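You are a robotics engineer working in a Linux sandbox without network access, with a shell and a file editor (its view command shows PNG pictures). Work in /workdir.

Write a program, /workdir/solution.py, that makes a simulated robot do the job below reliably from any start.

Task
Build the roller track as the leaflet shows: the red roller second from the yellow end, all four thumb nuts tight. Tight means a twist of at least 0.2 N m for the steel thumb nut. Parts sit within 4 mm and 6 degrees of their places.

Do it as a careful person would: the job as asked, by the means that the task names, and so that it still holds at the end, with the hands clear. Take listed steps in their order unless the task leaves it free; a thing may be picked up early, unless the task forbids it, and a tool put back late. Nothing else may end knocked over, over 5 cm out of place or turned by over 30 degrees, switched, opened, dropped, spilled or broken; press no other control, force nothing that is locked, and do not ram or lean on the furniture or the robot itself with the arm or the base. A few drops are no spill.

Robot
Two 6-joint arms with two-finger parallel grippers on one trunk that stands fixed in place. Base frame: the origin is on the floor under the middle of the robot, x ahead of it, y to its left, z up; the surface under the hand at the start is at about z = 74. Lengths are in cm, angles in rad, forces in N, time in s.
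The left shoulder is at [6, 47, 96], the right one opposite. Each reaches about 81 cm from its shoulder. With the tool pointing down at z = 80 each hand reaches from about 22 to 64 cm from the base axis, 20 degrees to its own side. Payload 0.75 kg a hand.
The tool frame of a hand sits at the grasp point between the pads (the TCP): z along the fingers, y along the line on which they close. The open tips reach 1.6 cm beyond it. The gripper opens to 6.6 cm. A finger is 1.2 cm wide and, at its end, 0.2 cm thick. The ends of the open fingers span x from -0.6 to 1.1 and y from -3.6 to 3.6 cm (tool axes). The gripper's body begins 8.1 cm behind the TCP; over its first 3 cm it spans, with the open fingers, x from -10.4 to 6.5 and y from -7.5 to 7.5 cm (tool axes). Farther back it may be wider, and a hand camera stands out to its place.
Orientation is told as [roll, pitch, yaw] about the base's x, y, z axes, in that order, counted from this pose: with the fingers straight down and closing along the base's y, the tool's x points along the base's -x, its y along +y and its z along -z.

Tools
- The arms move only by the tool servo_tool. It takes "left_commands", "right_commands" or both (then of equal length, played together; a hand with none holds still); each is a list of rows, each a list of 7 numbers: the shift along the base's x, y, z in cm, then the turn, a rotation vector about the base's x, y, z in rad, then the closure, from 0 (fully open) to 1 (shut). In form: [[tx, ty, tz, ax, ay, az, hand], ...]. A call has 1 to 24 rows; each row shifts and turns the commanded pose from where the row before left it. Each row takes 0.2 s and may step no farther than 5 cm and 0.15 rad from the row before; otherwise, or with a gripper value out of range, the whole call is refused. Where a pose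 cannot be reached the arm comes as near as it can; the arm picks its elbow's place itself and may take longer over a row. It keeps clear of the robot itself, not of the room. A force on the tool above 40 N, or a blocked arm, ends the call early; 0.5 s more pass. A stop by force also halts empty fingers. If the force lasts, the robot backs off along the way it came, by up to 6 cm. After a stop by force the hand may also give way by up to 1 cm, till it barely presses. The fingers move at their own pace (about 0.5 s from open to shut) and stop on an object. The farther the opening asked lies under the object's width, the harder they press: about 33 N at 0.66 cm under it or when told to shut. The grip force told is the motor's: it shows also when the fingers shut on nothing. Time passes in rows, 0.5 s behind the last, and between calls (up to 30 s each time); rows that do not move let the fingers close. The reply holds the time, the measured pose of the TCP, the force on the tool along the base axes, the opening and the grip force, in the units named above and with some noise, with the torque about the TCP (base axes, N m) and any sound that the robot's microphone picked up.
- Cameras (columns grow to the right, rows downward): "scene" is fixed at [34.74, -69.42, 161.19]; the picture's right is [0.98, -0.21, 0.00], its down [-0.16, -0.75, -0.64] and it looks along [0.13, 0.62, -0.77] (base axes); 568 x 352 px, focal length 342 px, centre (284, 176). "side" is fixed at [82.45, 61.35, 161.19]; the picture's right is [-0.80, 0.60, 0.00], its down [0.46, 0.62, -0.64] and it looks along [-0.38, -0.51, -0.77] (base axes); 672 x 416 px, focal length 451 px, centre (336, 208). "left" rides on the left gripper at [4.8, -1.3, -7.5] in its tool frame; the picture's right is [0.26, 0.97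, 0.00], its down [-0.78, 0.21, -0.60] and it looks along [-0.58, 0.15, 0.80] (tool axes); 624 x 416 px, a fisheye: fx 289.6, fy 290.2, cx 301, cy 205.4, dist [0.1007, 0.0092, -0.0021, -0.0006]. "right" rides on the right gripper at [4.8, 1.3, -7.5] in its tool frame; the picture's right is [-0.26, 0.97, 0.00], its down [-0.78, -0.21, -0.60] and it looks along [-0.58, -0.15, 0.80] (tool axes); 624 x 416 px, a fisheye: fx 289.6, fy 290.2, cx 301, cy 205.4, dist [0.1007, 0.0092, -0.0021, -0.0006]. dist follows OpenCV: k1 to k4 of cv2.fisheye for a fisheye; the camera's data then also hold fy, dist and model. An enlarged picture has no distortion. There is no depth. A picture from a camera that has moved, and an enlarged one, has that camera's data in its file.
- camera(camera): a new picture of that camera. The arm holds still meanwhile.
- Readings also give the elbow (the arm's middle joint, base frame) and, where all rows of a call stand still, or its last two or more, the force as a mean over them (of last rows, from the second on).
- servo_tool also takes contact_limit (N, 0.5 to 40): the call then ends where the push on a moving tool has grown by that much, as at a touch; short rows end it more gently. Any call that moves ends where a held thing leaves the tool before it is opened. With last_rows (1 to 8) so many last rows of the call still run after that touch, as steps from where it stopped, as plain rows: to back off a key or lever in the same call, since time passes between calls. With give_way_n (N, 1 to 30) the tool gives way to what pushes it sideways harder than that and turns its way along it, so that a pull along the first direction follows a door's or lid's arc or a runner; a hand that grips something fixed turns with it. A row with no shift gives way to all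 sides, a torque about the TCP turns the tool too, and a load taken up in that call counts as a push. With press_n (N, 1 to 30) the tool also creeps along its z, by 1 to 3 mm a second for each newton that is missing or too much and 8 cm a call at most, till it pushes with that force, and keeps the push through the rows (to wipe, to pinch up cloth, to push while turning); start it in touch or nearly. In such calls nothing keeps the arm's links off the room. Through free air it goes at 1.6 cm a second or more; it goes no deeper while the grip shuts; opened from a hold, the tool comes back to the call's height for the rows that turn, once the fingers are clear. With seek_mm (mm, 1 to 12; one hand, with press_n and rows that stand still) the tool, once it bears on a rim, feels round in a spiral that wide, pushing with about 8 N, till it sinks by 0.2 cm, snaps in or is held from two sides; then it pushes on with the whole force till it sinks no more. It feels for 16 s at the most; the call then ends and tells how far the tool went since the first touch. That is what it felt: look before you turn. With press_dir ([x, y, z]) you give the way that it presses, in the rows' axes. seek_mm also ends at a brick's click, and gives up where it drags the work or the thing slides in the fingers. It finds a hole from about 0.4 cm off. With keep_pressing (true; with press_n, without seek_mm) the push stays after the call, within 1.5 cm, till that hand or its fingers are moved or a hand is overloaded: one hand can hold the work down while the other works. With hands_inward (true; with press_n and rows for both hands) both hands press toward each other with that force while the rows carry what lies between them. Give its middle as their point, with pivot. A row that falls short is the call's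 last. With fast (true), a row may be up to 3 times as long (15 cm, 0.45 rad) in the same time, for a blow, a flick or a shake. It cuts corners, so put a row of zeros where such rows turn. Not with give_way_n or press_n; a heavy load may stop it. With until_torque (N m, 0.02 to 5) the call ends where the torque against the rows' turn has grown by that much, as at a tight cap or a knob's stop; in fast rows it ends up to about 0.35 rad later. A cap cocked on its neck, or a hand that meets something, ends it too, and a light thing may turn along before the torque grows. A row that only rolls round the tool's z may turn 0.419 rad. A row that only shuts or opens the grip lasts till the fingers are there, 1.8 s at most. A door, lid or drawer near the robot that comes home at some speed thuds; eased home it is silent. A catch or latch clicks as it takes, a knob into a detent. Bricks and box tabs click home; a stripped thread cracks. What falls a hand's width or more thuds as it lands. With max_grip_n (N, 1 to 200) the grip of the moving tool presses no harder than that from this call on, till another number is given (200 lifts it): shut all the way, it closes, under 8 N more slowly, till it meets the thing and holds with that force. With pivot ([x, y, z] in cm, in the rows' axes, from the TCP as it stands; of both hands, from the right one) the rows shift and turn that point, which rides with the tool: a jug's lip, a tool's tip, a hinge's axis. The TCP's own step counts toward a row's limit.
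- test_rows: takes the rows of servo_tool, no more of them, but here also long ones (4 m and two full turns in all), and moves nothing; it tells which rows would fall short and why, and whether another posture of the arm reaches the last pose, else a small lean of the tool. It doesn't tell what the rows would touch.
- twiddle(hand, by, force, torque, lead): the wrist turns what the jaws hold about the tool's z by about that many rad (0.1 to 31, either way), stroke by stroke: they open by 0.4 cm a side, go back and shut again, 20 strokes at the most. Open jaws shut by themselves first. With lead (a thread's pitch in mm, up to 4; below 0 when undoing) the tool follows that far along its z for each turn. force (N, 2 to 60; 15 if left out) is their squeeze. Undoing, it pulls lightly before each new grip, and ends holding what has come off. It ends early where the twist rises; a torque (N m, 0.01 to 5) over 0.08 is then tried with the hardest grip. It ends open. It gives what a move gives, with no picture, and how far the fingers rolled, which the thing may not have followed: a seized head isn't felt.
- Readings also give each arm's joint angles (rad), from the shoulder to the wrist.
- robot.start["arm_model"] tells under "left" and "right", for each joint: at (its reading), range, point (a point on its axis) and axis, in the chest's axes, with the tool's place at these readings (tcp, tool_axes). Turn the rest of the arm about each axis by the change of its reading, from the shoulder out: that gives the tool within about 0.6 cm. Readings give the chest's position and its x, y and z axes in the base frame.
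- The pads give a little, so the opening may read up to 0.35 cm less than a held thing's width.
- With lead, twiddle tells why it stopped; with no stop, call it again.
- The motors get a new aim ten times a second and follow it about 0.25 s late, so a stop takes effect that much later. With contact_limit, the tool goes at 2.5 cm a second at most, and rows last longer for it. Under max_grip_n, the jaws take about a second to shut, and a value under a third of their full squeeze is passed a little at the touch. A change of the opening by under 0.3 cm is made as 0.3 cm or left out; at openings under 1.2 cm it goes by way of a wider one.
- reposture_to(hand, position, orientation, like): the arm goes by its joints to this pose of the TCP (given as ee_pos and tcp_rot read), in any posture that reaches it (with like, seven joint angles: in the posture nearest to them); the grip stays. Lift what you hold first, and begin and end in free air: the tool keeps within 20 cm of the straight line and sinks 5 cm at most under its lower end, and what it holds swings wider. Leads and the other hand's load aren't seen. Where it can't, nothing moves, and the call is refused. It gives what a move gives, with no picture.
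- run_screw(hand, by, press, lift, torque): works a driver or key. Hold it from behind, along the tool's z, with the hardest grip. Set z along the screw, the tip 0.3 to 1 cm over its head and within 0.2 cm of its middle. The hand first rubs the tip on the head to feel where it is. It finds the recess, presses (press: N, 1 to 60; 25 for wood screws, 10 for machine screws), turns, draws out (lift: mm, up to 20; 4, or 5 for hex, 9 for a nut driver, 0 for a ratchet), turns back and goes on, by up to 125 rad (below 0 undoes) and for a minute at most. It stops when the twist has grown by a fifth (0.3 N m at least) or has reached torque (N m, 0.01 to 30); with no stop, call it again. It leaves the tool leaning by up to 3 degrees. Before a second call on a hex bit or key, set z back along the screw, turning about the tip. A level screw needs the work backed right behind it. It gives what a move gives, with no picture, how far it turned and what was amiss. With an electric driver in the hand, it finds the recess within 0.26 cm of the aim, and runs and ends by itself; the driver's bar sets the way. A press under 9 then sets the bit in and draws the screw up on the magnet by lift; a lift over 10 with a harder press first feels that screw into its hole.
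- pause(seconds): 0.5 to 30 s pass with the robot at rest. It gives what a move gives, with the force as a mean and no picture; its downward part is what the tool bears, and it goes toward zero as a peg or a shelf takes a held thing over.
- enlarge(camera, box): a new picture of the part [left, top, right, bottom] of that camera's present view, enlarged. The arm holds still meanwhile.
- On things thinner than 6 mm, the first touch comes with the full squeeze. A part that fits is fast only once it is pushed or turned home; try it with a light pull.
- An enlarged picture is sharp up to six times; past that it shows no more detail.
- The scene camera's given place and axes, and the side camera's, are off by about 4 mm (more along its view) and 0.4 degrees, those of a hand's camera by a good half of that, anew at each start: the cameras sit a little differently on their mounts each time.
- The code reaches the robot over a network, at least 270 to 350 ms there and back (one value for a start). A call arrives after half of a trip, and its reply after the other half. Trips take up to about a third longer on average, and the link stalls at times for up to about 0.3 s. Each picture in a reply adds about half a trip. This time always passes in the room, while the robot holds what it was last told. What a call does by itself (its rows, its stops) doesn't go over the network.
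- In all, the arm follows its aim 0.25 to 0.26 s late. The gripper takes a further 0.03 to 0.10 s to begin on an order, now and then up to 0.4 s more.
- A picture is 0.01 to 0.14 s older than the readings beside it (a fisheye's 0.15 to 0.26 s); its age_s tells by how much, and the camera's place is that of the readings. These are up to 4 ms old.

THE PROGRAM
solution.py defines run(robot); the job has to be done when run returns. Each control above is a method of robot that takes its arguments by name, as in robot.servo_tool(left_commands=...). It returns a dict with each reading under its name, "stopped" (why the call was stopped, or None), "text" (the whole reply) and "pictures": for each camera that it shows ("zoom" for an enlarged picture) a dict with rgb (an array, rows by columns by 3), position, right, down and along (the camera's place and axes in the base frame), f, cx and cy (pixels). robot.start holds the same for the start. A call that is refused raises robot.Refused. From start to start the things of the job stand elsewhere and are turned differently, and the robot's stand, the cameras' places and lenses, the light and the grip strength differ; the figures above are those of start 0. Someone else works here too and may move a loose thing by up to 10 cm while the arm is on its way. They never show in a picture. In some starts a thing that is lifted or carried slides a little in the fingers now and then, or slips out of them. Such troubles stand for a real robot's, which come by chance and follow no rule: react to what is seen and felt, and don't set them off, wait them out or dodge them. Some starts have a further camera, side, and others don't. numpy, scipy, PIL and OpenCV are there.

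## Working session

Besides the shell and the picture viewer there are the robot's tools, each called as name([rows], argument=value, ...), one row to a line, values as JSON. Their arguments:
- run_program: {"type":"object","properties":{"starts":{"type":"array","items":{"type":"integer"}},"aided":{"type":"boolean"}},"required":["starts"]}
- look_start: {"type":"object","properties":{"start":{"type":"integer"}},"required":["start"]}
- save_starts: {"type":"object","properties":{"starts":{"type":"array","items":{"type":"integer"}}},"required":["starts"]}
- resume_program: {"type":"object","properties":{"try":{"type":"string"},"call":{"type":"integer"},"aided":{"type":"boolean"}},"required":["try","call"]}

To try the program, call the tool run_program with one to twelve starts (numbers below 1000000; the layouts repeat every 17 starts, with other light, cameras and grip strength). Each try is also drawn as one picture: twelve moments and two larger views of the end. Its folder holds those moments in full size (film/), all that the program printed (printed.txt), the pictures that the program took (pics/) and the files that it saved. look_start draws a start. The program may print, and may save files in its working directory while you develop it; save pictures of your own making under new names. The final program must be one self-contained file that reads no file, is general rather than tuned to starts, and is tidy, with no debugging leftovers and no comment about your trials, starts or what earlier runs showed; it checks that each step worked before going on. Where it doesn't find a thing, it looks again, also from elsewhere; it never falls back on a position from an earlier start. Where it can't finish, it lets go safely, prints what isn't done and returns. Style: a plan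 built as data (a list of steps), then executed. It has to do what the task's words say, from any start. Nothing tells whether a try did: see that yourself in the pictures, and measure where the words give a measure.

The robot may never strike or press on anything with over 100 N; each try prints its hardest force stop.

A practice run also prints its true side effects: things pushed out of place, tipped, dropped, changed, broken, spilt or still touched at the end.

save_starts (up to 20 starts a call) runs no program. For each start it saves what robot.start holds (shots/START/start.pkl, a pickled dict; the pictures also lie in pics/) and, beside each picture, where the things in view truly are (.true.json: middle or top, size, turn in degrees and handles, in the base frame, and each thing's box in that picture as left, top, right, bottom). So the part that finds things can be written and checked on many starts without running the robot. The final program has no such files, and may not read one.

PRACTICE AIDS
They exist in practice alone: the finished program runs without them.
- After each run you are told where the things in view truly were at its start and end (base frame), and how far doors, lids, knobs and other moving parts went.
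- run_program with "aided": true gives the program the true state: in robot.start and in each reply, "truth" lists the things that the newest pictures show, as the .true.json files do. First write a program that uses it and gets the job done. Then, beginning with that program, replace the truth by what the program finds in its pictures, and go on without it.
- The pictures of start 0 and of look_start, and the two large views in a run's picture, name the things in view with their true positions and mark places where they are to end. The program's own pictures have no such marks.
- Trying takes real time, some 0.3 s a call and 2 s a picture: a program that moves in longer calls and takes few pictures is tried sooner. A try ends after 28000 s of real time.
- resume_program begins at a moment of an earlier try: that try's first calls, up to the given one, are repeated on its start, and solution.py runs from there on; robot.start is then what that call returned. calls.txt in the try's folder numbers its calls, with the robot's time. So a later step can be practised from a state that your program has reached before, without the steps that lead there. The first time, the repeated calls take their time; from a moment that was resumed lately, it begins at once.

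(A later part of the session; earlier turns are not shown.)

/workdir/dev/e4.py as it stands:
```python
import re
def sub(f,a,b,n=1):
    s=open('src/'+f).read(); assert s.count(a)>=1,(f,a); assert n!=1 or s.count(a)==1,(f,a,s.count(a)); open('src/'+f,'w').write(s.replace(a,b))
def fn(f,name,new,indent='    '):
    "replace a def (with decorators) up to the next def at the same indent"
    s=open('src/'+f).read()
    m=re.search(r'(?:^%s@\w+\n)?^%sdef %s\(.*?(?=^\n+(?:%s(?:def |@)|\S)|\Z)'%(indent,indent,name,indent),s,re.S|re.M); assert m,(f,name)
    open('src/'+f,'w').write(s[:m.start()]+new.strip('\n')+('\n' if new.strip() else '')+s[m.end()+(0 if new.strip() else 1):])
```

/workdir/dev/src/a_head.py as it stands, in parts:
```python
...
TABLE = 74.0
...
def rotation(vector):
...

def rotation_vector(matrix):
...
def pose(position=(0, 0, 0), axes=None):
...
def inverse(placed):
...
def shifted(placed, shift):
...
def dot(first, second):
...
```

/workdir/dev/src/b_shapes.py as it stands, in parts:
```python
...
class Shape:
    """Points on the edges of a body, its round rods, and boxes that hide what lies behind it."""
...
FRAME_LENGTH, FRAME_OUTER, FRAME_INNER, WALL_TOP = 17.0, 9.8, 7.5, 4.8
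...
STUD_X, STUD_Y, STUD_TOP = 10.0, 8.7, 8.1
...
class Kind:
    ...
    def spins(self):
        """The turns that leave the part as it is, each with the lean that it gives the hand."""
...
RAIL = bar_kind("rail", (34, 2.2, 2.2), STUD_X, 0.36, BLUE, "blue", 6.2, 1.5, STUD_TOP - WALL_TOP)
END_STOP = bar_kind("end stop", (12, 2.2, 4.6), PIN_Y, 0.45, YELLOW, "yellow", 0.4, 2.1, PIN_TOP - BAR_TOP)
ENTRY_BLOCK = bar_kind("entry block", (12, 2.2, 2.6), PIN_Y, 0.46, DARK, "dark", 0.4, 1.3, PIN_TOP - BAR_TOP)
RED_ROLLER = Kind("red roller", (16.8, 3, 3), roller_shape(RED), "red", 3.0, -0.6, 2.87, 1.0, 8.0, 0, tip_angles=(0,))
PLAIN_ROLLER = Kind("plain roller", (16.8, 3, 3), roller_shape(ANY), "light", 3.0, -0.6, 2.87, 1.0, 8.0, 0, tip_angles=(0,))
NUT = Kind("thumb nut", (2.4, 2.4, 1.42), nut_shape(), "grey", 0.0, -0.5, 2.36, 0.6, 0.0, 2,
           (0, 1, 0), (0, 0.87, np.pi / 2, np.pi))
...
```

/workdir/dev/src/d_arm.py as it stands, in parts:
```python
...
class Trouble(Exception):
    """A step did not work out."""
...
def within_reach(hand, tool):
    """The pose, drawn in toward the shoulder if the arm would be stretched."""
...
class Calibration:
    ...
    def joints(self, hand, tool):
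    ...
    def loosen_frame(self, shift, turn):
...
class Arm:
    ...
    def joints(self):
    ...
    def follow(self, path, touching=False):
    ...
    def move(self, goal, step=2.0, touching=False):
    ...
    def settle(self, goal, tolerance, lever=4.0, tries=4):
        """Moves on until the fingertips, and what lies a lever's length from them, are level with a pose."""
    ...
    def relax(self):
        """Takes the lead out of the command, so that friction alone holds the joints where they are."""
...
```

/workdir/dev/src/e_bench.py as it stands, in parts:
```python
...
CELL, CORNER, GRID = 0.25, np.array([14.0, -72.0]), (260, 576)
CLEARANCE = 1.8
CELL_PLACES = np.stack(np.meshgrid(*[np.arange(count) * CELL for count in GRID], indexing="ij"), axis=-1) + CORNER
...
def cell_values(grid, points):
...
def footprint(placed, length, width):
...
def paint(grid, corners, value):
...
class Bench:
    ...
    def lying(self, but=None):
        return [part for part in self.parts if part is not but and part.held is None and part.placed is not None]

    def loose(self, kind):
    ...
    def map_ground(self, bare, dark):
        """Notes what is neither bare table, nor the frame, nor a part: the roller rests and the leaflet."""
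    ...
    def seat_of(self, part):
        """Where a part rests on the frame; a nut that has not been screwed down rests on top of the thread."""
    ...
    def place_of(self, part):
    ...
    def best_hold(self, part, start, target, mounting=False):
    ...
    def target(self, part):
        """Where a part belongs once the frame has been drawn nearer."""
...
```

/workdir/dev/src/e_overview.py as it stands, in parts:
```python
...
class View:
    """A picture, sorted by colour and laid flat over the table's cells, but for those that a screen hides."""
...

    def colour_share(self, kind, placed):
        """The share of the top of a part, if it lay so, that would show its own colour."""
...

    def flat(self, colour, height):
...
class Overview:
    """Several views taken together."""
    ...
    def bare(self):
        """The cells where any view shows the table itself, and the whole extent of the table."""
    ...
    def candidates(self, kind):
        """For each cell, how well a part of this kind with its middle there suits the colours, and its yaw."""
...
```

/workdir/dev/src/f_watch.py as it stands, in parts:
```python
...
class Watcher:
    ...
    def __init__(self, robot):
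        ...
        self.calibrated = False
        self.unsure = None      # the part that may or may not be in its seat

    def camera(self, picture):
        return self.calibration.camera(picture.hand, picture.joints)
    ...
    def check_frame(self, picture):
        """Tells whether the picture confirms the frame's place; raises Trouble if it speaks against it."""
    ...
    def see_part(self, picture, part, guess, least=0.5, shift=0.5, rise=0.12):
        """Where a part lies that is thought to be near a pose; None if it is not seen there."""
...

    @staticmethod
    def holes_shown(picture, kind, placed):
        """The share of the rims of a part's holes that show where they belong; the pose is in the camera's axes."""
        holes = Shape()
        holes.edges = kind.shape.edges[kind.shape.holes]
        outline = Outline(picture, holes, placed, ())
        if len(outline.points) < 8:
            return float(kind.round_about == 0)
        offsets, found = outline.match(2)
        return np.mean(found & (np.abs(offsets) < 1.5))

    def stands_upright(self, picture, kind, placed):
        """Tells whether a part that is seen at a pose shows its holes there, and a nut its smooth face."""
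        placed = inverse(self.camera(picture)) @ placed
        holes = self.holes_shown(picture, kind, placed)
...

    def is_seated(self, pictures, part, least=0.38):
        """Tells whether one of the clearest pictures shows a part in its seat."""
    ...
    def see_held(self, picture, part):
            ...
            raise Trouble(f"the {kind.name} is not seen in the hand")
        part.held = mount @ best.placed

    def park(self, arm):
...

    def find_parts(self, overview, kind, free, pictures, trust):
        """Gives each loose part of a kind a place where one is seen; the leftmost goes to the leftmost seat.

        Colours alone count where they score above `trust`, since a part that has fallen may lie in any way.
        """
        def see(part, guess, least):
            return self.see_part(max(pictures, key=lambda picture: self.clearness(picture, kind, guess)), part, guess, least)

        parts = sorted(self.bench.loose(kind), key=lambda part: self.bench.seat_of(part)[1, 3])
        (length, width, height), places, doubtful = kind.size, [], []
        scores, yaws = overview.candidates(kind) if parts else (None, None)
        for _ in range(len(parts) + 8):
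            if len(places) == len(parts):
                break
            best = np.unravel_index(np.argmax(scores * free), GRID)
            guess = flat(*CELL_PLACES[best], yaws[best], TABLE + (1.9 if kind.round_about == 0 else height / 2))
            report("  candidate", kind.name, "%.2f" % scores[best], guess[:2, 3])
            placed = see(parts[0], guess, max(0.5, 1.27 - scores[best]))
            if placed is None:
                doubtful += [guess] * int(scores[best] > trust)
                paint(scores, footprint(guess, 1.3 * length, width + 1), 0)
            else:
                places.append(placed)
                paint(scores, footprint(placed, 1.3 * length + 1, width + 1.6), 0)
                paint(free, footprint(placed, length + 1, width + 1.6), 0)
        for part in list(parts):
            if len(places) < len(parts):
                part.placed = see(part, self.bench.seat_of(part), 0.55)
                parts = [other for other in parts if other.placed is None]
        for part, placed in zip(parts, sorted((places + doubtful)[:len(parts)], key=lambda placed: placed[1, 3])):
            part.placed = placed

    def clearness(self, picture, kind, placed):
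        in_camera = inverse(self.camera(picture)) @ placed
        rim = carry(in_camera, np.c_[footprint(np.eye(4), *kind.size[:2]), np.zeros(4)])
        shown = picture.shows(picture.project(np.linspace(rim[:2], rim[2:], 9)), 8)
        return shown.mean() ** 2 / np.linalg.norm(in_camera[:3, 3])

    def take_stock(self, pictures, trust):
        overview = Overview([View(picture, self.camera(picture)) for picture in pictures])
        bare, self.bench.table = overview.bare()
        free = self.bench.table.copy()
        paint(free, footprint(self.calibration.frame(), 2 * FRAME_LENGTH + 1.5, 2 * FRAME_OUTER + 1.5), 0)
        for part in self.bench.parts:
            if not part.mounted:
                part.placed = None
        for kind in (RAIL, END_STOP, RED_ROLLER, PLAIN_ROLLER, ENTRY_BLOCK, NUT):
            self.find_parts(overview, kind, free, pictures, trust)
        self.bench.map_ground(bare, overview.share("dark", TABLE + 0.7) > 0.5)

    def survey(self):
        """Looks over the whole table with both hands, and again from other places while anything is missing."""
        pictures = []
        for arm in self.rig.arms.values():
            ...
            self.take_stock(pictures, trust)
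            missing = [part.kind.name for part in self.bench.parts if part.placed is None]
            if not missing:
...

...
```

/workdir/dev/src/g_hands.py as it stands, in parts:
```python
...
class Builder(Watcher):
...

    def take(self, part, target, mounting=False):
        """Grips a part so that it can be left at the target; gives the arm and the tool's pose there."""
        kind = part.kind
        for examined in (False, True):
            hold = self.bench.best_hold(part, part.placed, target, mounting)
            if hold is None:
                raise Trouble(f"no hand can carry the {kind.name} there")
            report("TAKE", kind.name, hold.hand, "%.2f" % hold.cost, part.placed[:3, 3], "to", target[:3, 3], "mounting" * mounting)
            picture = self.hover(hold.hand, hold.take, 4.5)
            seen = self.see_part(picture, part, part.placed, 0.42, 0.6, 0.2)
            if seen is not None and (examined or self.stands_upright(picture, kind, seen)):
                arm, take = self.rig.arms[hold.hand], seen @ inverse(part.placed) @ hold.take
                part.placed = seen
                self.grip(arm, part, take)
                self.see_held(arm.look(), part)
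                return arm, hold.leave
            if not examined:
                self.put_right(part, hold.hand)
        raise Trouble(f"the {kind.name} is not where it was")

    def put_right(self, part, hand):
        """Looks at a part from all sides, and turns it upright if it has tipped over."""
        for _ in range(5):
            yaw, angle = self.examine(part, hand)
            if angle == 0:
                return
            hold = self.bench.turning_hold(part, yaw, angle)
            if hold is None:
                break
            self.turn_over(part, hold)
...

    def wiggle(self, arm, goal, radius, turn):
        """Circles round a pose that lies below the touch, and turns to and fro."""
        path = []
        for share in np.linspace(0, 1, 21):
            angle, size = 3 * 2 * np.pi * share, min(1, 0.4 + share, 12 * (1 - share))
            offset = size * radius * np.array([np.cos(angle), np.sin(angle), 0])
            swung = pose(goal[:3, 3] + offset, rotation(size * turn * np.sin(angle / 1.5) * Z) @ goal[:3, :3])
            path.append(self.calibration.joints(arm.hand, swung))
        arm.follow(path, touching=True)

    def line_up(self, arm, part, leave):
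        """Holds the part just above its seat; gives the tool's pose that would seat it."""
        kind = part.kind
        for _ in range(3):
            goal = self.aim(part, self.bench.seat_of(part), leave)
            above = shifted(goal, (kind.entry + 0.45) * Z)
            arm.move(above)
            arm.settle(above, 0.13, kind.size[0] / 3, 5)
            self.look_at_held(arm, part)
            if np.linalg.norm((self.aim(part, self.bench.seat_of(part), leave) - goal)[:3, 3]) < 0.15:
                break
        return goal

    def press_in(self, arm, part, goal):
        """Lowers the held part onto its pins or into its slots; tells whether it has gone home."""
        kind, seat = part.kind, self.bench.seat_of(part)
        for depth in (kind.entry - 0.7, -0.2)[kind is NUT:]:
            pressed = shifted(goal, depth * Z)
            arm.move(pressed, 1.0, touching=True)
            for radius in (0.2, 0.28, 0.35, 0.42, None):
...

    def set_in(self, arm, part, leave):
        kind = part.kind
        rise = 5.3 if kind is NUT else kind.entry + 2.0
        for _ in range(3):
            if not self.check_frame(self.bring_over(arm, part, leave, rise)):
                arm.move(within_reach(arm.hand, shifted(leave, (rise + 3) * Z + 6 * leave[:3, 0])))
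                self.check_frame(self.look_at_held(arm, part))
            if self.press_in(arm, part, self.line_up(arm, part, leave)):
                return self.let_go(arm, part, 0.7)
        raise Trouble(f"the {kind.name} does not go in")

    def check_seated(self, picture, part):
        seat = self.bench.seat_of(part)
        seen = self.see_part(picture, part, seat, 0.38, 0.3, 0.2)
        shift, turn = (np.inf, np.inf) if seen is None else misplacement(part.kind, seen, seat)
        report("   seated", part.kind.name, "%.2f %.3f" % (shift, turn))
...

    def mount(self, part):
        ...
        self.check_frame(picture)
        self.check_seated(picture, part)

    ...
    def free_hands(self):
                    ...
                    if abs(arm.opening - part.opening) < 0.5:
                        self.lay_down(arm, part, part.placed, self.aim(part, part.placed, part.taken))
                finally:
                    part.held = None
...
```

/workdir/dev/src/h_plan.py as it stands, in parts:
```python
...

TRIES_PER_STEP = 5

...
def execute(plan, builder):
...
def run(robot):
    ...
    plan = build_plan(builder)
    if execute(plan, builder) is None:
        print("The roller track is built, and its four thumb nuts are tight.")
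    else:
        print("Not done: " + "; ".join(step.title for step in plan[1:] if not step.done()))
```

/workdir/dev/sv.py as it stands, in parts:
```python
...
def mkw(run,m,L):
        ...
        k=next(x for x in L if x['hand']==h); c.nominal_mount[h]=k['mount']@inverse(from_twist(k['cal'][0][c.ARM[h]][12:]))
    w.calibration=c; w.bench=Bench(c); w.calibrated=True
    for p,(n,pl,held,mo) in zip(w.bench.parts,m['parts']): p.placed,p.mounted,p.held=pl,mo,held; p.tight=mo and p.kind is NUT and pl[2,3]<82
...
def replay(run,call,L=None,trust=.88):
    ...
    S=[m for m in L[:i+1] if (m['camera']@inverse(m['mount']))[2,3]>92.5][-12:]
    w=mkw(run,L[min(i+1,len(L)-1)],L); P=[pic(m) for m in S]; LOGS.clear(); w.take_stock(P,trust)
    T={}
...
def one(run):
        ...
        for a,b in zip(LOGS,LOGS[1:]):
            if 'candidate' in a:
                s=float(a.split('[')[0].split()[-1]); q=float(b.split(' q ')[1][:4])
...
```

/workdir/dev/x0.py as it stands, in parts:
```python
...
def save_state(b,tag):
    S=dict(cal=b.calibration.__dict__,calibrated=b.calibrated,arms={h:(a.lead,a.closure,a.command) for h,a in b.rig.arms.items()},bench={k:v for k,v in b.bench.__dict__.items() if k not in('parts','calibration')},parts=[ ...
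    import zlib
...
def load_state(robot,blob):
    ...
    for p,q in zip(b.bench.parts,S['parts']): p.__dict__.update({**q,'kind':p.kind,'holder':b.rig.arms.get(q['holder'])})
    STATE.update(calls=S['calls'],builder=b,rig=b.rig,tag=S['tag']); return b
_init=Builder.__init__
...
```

```bash
cd /workdir/dev; cat > /tmp/p2.py <<'E'
from e4 import *
sub('f_watch.py','''        part.held = mount @ best.placed
''','''        part.held = mount @ best.placed
''')
fn('f_watch.py','find_parts','''
    def find_parts(self, overview, kind, free, pictures, trust):
        """Gives each loose part of a kind a place where one is seen; the leftmost goes to the leftmost seat.

        Colours alone count where they score above `trust`, since a part that has fallen may lie in any way.
        """
        def accept(guess, least):
            picture = max(pictures, key=lambda picture: self.clearness(picture, kind, guess))
            placed = self.see_part(picture, parts[0], guess, least)
            if placed is not None:
                places.append(placed)
                paint(scores, footprint(placed, 1.3 * length + 1, width + 1.6), 0)
                paint(free, footprint(placed, length + 1, width + 1.6), 0)
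            return placed is not None

        parts = sorted(self.bench.loose(kind), key=lambda part: self.bench.seat_of(part)[1, 3])
        if not parts:
            return
        (length, width, height), places, doubtful = kind.size, [], []
        (scores, yaws), earlier = overview.candidates(kind), [part.placed for part in parts if part.placed is not None]
        for part in parts:
            part.placed = None
        for _ in range(len(parts) + 8):
            if len(places) < len(parts):
                best = np.unravel_index(np.argmax(scores * free), GRID)
                guess = flat(*CELL_PLACES[best], yaws[best], TABLE + (1.9 if kind.round_about == 0 else height / 2))
                report("  candidate", kind.name, "%.2f" % scores[best], guess[:2, 3])
                if not accept(guess, max(0.5, 1.27 - scores[best])):
                    doubtful += [guess] * int(scores[best] > trust)
                    paint(scores, footprint(guess, 1.3 * length, width + 1), 0)
        for guess in earlier:
            if len(places) + len(doubtful) < len(parts) and cell_values(free, guess[:3, 3]):
                report("  earlier", kind.name, guess[:2, 3])
                accept(guess, 0.65)
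        for part, placed in zip(parts, sorted((places + doubtful)[:len(parts)], key=lambda placed: placed[1, 3])):
            part.placed = placed
''')
fn('f_watch.py','take_stock','''
    def take_stock(self, pictures, trust):
        bench, frame, screen = self.bench, self.calibration.frame(), Shape()
        if self.unsure and not self.unsure.mounted:
            self.unsure.mounted = self.is_seated(pictures, self.unsure, 0.5)
        top = STUD_TOP if any(part.mounted for part in bench.parts) else WALL_TOP + 0.2
        screen.boxes.append(((-FRAME_LENGTH - 0.2, -FRAME_OUTER - 0.2, 0), (FRAME_LENGTH + 0.2, FRAME_OUTER + 0.2, top)))
        overview = Overview([View(picture, self.camera(picture), screen, frame) for picture in pictures])
        bare, bench.table = overview.bare()
        free = bench.table.copy()
        paint(free, footprint(frame, 2 * FRAME_LENGTH + 1.5, 2 * FRAME_OUTER + 1.5), 0)
        for kind in (RAIL, END_STOP, RED_ROLLER, PLAIN_ROLLER, ENTRY_BLOCK, NUT):
            self.find_parts(overview, kind, free, pictures, trust)
        bench.map_ground(bare, overview.share("dark", TABLE + 0.7) > 0.5)
''')
sub('f_watch.py','missing = [part.kind.name for part in self.bench.parts if part.placed is None]','missing = [part.kind.name for part in self.bench.parts if self.bench.place_of(part) is None]')
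sub('e_bench.py','part.held is None and part.placed is not None]','part.held is None and self.place_of(part) is not None]')
fn('e_overview.py','colour_share','')
# hands
fn('g_hands.py','take','''
    def take(self, part, target, mounting=False):
        """Grips a part so that it can be left at the target; gives the arm and the tool's pose there.

        A part that does not look right has most likely been moved. Only if it is found there again has it tipped over.
        """
        kind = part.kind
        doubted = any(np.linalg.norm(place - part.placed[:2, 3]) < 2 for place in self.doubts)
        for examined in (False, True):
            hold = self.bench.best_hold(part, part.placed, target, mounting)
            if hold is None:
                raise Trouble(f"no hand can carry the {kind.name} there")
            report("TAKE", kind.name, hold.hand, "%.2f" % hold.cost, part.placed[:3, 3], "to", target[:3, 3], "mounting" * mounting)
            picture = self.hover(hold.hand, hold.take, 4.5)
            seen = self.see_part(picture, part, part.placed, 0.42, 0.6, 0.2)
            if seen is not None and (examined or self.stands_upright(picture, kind, seen)):
                arm, take = self.rig.arms[hold.hand], seen @ inverse(part.placed) @ hold.take
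                part.placed = seen
                self.grip(arm, part, take)
                picture = self.look_at_held(arm, part)
                if doubted or kind is NUT or self.holes_shown(picture, kind, inverse(self.camera(picture)) @ seen) > 0.2:
                    return arm, hold.leave
                self.let_go(arm, part, 1.0)
            if examined or not doubted:
                break
            self.put_right(part, hold.hand)
        self.doubts.append(part.placed[:2, 3])
        raise Trouble(f"the {kind.name} is not where it was")
''')
sub('g_hands.py','self.holes_shown(picture, kind, inverse(self.camera(picture)) @ seen) > 0.2','self.holes_shown(picture, kind, inverse(self.calibration.mount(arm.hand)) @ part.held) > 0.2')
sub('g_hands.py','''                picture = self.look_at_held(arm, part)
                if doubted or kind is NUT or self.holes_shown(picture, kind, inverse(self.calibration.mount(arm.hand)) @ part.held) > 0.2:
''','''                holes = self.holes_shown(self.look_at_held(arm, part), kind, inverse(self.calibration.mount(arm.hand)) @ part.held)
                if doubted or kind is NUT or holes > 0.2:
''')
sub('f_watch.py','''        self.unsure = None      # the part that may or may not be in its seat
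''','''        self.unsure = None      # the part that may or may not be in its seat
        self.doubts = []        # the places where a part did not look right
''')
fn('g_hands.py','aim','''
    @staticmethod
    def aim(part, target, leave):
        """The tool's pose, near the planned one, that puts the held part on its target."""
        kind, now = part.kind, leave @ part.held
        if kind.round_about is None:
            wanted = max((target @ spin for spin, _ in kind.spins()), key=lambda placed: dot(placed[:3, 0], now[:3, 0]))
        else:
            mine, its = now[:3, kind.round_about], target[:3, kind.round_about]
            wanted = pose(target[:3, 3], rotation(np.cross(mine, its) * np.sign(dot(mine, its))) @ now[:3, :3])
        if np.linalg.norm(rotation_vector(wanted[:3, :3] @ now[:3, :3].T)) > 0.3:
            raise Trouble(f"the {kind.name} has swung too far in the hand")
        return wanted @ inverse(part.held)
''')
fn('g_hands.py','wiggle','''
    def wiggle(self, arm, goal, radius, turn):
        """Circles round a pose that lies below the touch, and turns to and fro."""
        path = []
        for share in np.linspace(0, 1, 17):
            angle, size = 2.5 * 2 * np.pi * share, min(1, 0.45 + share, 10 * (1 - share))
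            offset = size * radius * np.array([np.cos(angle), np.sin(angle), 0])
            swung = pose(goal[:3, 3] + offset, rotation(size * turn * np.sin(angle / 1.25) * Z) @ goal[:3, :3])
            path.append(self.calibration.joints(arm.hand, swung))
        arm.follow(path, touching=True)
''')
fn('g_hands.py','line_up','''
    def line_up(self, arm, part, leave):
        """Holds the part just above its seat."""
        kind, seat = part.kind, self.bench.seat_of(part)
        for _ in range(3):
            goal = self.aim(part, seat, leave)
            above = shifted(goal, (kind.entry + 0.4) * Z)
            arm.move(above)
            arm.settle(above, 0.11, kind.size[0] / 3, 5)
            self.look_at_held(arm, part)
            if np.linalg.norm((self.aim(part, seat, leave) - goal)[:3, 3]) < 0.15:
                break

    def height_over_seat(self, arm, part):
        """How far the higher end of the held part is seen to be above its seat."""
        self.look_at_held(arm, part)
        placed = arm.tool @ part.held
        return placed[2, 3] + part.kind.span * abs(placed[2, 0]) - self.bench.seat_of(part)[2, 3]
''')
fn('g_hands.py','press_in','''
    def press_in(self, arm, part, leave):
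        """Lowers the held part onto its pins or into its slots; tells whether it has gone home."""
        kind, seat = part.kind, self.bench.seat_of(part)
        for depth, enough in ((kind.entry - 0.7, kind.entry - 0.26), (-0.15, 0.35))[kind is NUT:]:
            offset = depth * Z
            arm.move(shifted(self.aim(part, seat, leave), offset), 1.0, touching=True)
            for radius in (0.2, 0.28, 0.35, 0.42, None):
                height = self.height_over_seat(arm, part)
                report("   insert", kind.name, "%.1f" % depth, radius, round(height - max(depth, 0), 2), 10 * (arm.tool @ part.held - seat)[:2, 3], arm.lead * 1000)
                if height < enough:
                    break
                if radius is None:
                    return False
                # A soft arm that presses down also slides outward, so the circle is shifted against that.
                goal = self.aim(part, seat, leave)
                offset = offset + np.clip((goal - arm.tool)[:3, 3], -0.25, 0.25) * (1, 1, 0)
                self.wiggle(arm, shifted(goal, offset), radius, radius / 10)
                self.calibration.loosen_frame(0.04, 0.002)
        arm.relax()
        return True
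''')
fn('g_hands.py','set_in','''
    def set_in(self, arm, part, leave):
        kind = part.kind
        rise = 5.3 if kind is NUT else kind.entry + 2.0
        for _ in range(3):
            if not self.check_frame(self.bring_over(arm, part, leave, rise)):
                arm.move(within_reach(arm.hand, shifted(leave, (rise + 3) * Z + 6 * leave[:3, 0])))
                self.check_frame(self.look_at_held(arm, part))
            self.line_up(arm, part, leave)
            self.unsure = part
            if self.press_in(arm, part, leave):
                return self.let_go(arm, part, 0.7)
        raise Trouble(f"the {kind.name} does not go in")
''')
fn('g_hands.py','check_seated','''
    def check_seated(self, pictures, part):
        if not self.is_seated(pictures, part):
            self.unsure, part.mounted, part.tight = part, False, False
            raise Trouble(f"the {part.kind.name} is not in its place")
''')
sub('g_hands.py','self.check_seated(picture, part)','self.check_seated([picture], part)',2)
sub('g_hands.py','''            seat = self.bench.seat_of(part)
            self.check_seated(max(pictures, key=lambda picture: self.clearness(picture, part.kind, seat)), part)
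''','''            self.check_seated(pictures, part)
''')
sub('g_hands.py','''                        self.lay_down(arm, part, part.placed, self.aim(part, part.placed, part.taken))
''','''                        self.carry_to(arm, part, within_reach(arm.hand, shifted(part.taken, (CLEARANCE + 1) * Z)))
                        self.touch_down(arm, part, part.taken)
''')
sub('h_plan.py','TRIES_PER_STEP = 5','TRIES_PER_STEP = 7')
sub('h_plan.py','''    if execute(plan, builder) is None:
''','''    failed = execute(plan, builder)
    if failed is None:
''')
sub('h_plan.py','for step in plan[1:] if not step.done()','for step in plan[plan.index(failed):] if not step.done()')
E
PYTHONPATH=. python /tmp/p2.py; python - <<'E'
import re
s=open('x0.py').read()
s=s.replace("calls=STATE['calls'],reply","unsure=b.unsure and b.bench.parts.index(b.unsure),doubts=b.doubts,calls=STATE['calls'],reply")
s=s.replace("    STATE.update(calls=S['calls']","    b.unsure=None if S.get('unsure') is None else b.bench.parts[S['unsure']]; b.doubts=S.get('doubts',[])\n    STATE.update(calls=S['calls']")
open('x0.py','w').write(s)
s=open('sv.py').read()
s=s.replace("w.calibrated=True","w.calibrated=True; w.unsure=None; w.doubts=[]")
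s=s.replace("w=mkw(run,L[min(i+1,len(L)-1)],L);","w=mkw(run,{**L[min(i+1,len(L)-1)],'parts':L[i]['parts']},L);")
s=s.replace("if 'candidate' in a:","if 'earlier' in a: low.append('E '+a.split()[1]+b.split(' q ')[1][:4])\n            if 'candidate' in a:")
open('sv.py','w').write(s)
E
time python sv.py $(cd ../runs; ls -d 021*) 2>&1 | cut -c1-230
```

```text
021_start307 37 [] []
021_start307 227 [] ['end 0.49/1.00']
021_start307 280 [] ['end 0.49/1.00']
021_start307 331 [] ['end 0.49/1.00']
021_start307 424 [] ['end 0.48/1.00']
021_start307 469 [] ['end 0.63/0.55', 'end 0.49/1.00', 'plain 0.82/0.35']
021_start307 834 [] []
021_start308 37 [] ['plain 0.99/0.61']
021_start308 224 [('plain roller', nan, None)] ['end 0.54/1.00', 'plain 0.52/0.48', 'E plain0.00']
021_start308 293 [('plain roller', nan, None)] ['end 0.54/1.00', 'plain 0.52/0.50']
021_start308 320 [('plain roller', nan, None)] ['end 0.54/1.00', 'plain 0.53/0.49', 'plain 0.48/0.46']
021_start308 347 [('plain roller', nan, None)] ['end 0.53/1.00', 'plain 0.53/0.47', 'plain 0.46/0.51']
021_start308 374 [('plain roller', nan, None)] ['end 0.53/1.00', 'plain 0.52/0.49', 'plain 0.48/0.46']
021_start308 399 [('plain roller', 22.5, array([69.7, -7.4, 76.2]))] ['plain 0.86/0.50']
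021_start309 37 [] ['plain 0.99/0.55']
021_start309 202 [] ['plain 0.98/0.51']
021_start309 269 [] ['plain 0.98/0.52']
021_start309 408 [] []
021_start309 657 [('thumb nut', nan, None)] ['thumb 0.78/0.48', 'thumb 0.61/0.21', 'thumb 0.60/0.15', 'thumb 0.60/0.14', 'thumb 0.59/0.24', 'thumb 0.59/0.26', 'thumb 0.59/0.19', 'thumb 0.57/0.25', 'thumb 0.56/0.41', 'E thumb0.41']
021_start310 37 [('rail', nan, None)] ['rail 0.62/0.61']
021_start310 65 [('rail', nan, None)] ['rail 0.63/0.60']
021_start310 92 [] ['rail 0.67/0.68']
021_start310 281 [] ['rail 0.55/0.98', 'end 0.40/0.77', 'end 0.32/0.77', 'E end0.77', 'thumb 1.00/0.52']
021_start310 306 [] ['rail 0.56/0.96', 'rail 0.55/0.98', 'end 0.51/0.77']
021_start310 333 [('end stop', nan, None)] ['rail 0.53/0.98', 'end 0.38/0.75', 'end 0.33/0.75']
021_start310 358 [] ['rail 0.57/0.96', 'rail 0.56/0.97', 'end 0.52/0.77']
021_start311 37 [] ['end 0.66/0.99']
021_start311 237 [] []
021_start311 726 [('thumb nut', 1.1, array([ 33.9, -23.8,  74.7]))] []
021_start311 864 [] []
021_start311 1000 [] []
021_start312 37 [('plain roller', 1.2, array([47.4, 42.8, 75.5]))] []
021_start312 228 [('plain roller', 1.1, array([54.7, 26.6, 75.7])), ('plain roller', 1.2, array([47.4, 42.8, 75.6])), ('rail', 1.0, array([46.6, 51.1, 75.1]))] ['end 0.64/0.98']
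021_start312 275 [('plain roller', 1.0, array([54.7, 26.5, 75.7])), ('plain roller', 1.1, array([47.5, 42.7, 75.5])), ('rail', 1.1, array([46.6, 51.2, 75.1]))] ['end 0.65/0.95']
021_start312 809 [] []
021_start312 858 [('thumb nut', nan, None)] ['thumb 0.58/0.30', 'thumb 0.57/0.26', 'thumb 0.57/0.16', 'thumb 0.56/0.26', 'thumb 0.56/0.25', 'thumb 0.56/0.44', 'E thumb0.00']
021_start312 896 [('thumb nut', nan, None)] ['thumb 0.56/0.27', 'thumb 0.56/0.40', 'thumb 0.56/0.24', 'thumb 0.56/0.26']
021_start312 934 [('thumb nut', nan, None)] ['thumb 0.57/0.32', 'thumb 0.57/0.24', 'thumb 0.56/0.22', 'thumb 0.56/0.24', 'thumb 0.56/0.28', 'thumb 0.55/0.50']
021_start313 37 [] []
021_start313 211 [] ['end 0.58/1.00', 'plain 0.97/0.63']
021_start313 238 [] ['end 0.58/1.00', 'plain 0.97/0.52']
021_start313 525 [] []
021_start313 629 [] []
021_start313 1006 [] ['thumb 0.73/0.58']
021_start313 1031 [('thumb nut', nan, None)] ['thumb 0.70/0.38', 'thumb 0.61/0.46', 'thumb 0.59/0.23', 'thumb 0.57/0.19']
021_start314 37 [] ['end 0.61/1.00']
021_start314 221 [] ['end 0.70/0.56', 'end 0.65/0.96']
021_start314 666 [('thumb nut', 1.7, array([36.1, 30.7, 74.7]))] []
021_start314 715 [] []
021_start314 769 [] []
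021_start314 802 [] []
021_start314 835 [] []
021_start315 37 [('red roller', 1.1, array([53.5, 26.4, 75.8])), ('plain roller', 1.0, array([ 57.9, -31.4,  76. ])), ('plain roller', 1.1, array([51.3, 32. , 76. ])), ('plain roller', 1.2, array([49.4, 37.6, 76. ]))] []
021_start315 100 [('red roller', 1.2, array([53.6, 26.4, 75.8])), ('plain roller', 1.0, array([ 58.2, -31.3,  75.8])), ('plain roller', 1.2, array([ 57.5, -25.6,  75.8])), ('plain roller', 1.2, array([51.5, 32.1, 75.9])), ('plain 
021_start315 160 [('red roller', 1.2, array([53.6, 26.4, 75.9])), ('plain roller', 1.0, array([ 58.4, -37.4,  75.9])), ('plain roller', 1.1, array([ 57.5, -25.5,  75.9])), ('plain roller', 1.2, array([51.5, 32.1, 75.9])), ('plain 
021_start315 302 [('red roller', 1.2, array([53.6, 26.3, 75.8])), ('plain roller', 1.0, array([ 58.4, -37.4,  75.9])), ('plain roller', 1.1, array([ 57.4, -25.5,  75.8])), ('plain roller', 1.2, array([51.5, 32. , 75.9])), ('plain 
021_start315 704 [('thumb nut', nan, None)] ['thumb 0.68/0.38', 'thumb 0.67/0.38', 'thumb 0.59/0.21', 'thumb 0.59/0.44', 'thumb 0.59/0.28', 'thumb 0.58/0.32', 'thumb 0.56/0.35', 'thumb 0.56/0.39', 'E thumb0.09']
021_start315 744 [('thumb nut', nan, None)] ['thumb 0.65/0.39', 'thumb 0.59/0.21', 'thumb 0.58/0.11', 'thumb 0.57/0.22', 'thumb 0.57/0.32', 'thumb 0.57/0.34', 'thumb 0.56/0.25', 'thumb 0.56/0.25', 'thumb 0.56/0.15']
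021_start315 786 [('thumb nut', nan, None)] ['thumb 0.62/0.37', 'thumb 0.60/0.24', 'thumb 0.59/0.36', 'thumb 0.58/0.18', 'thumb 0.56/0.32']
021_start316 37 [] []
021_start316 180 [] ['plain 0.85/0.29']
021_start316 292 [] ['plain 0.80/0.58']
021_start316 569 [] []
021_start316 910 [] []
021_start316 1130 [('entry block', nan, None)] ['entry 0.57/0.34', 'entry 0.56/0.26']
021_start316 1155 [('entry block', nan, None)] ['entry 0.59/0.40']
021_start317 37 [] []
021_start317 78 [] []
021_start317 139 [] []
021_start317 258 [('plain roller', 1.1, array([ 60.4, -31.8,  75.9]))] ['end 0.63/1.00']
021_start317 358 [('plain roller', 1.0, array([ 60.3, -31.9,  75.9])), ('end stop', 25.3, array([58.8, -9.1, 76.4]))] ['end 0.69/0.63', 'plain 0.97/0.64']
021_start317 879 [] []
021_start317 918 [] []
021_start318 37 [] ['end 0.64/1.00', 'plain 0.83/0.64']
021_start318 219 [] ['end 0.58/1.00', 'plain 0.88/0.62', 'plain 0.84/0.64']
021_start318 567 [] []
021_start318 824 [] []
021_start318 1057 [] []
021_start318 1290 [] []
021_start318 1530 [] []
real	6m39.700s
user	13m1.:00s
sys	0m6.596s
```

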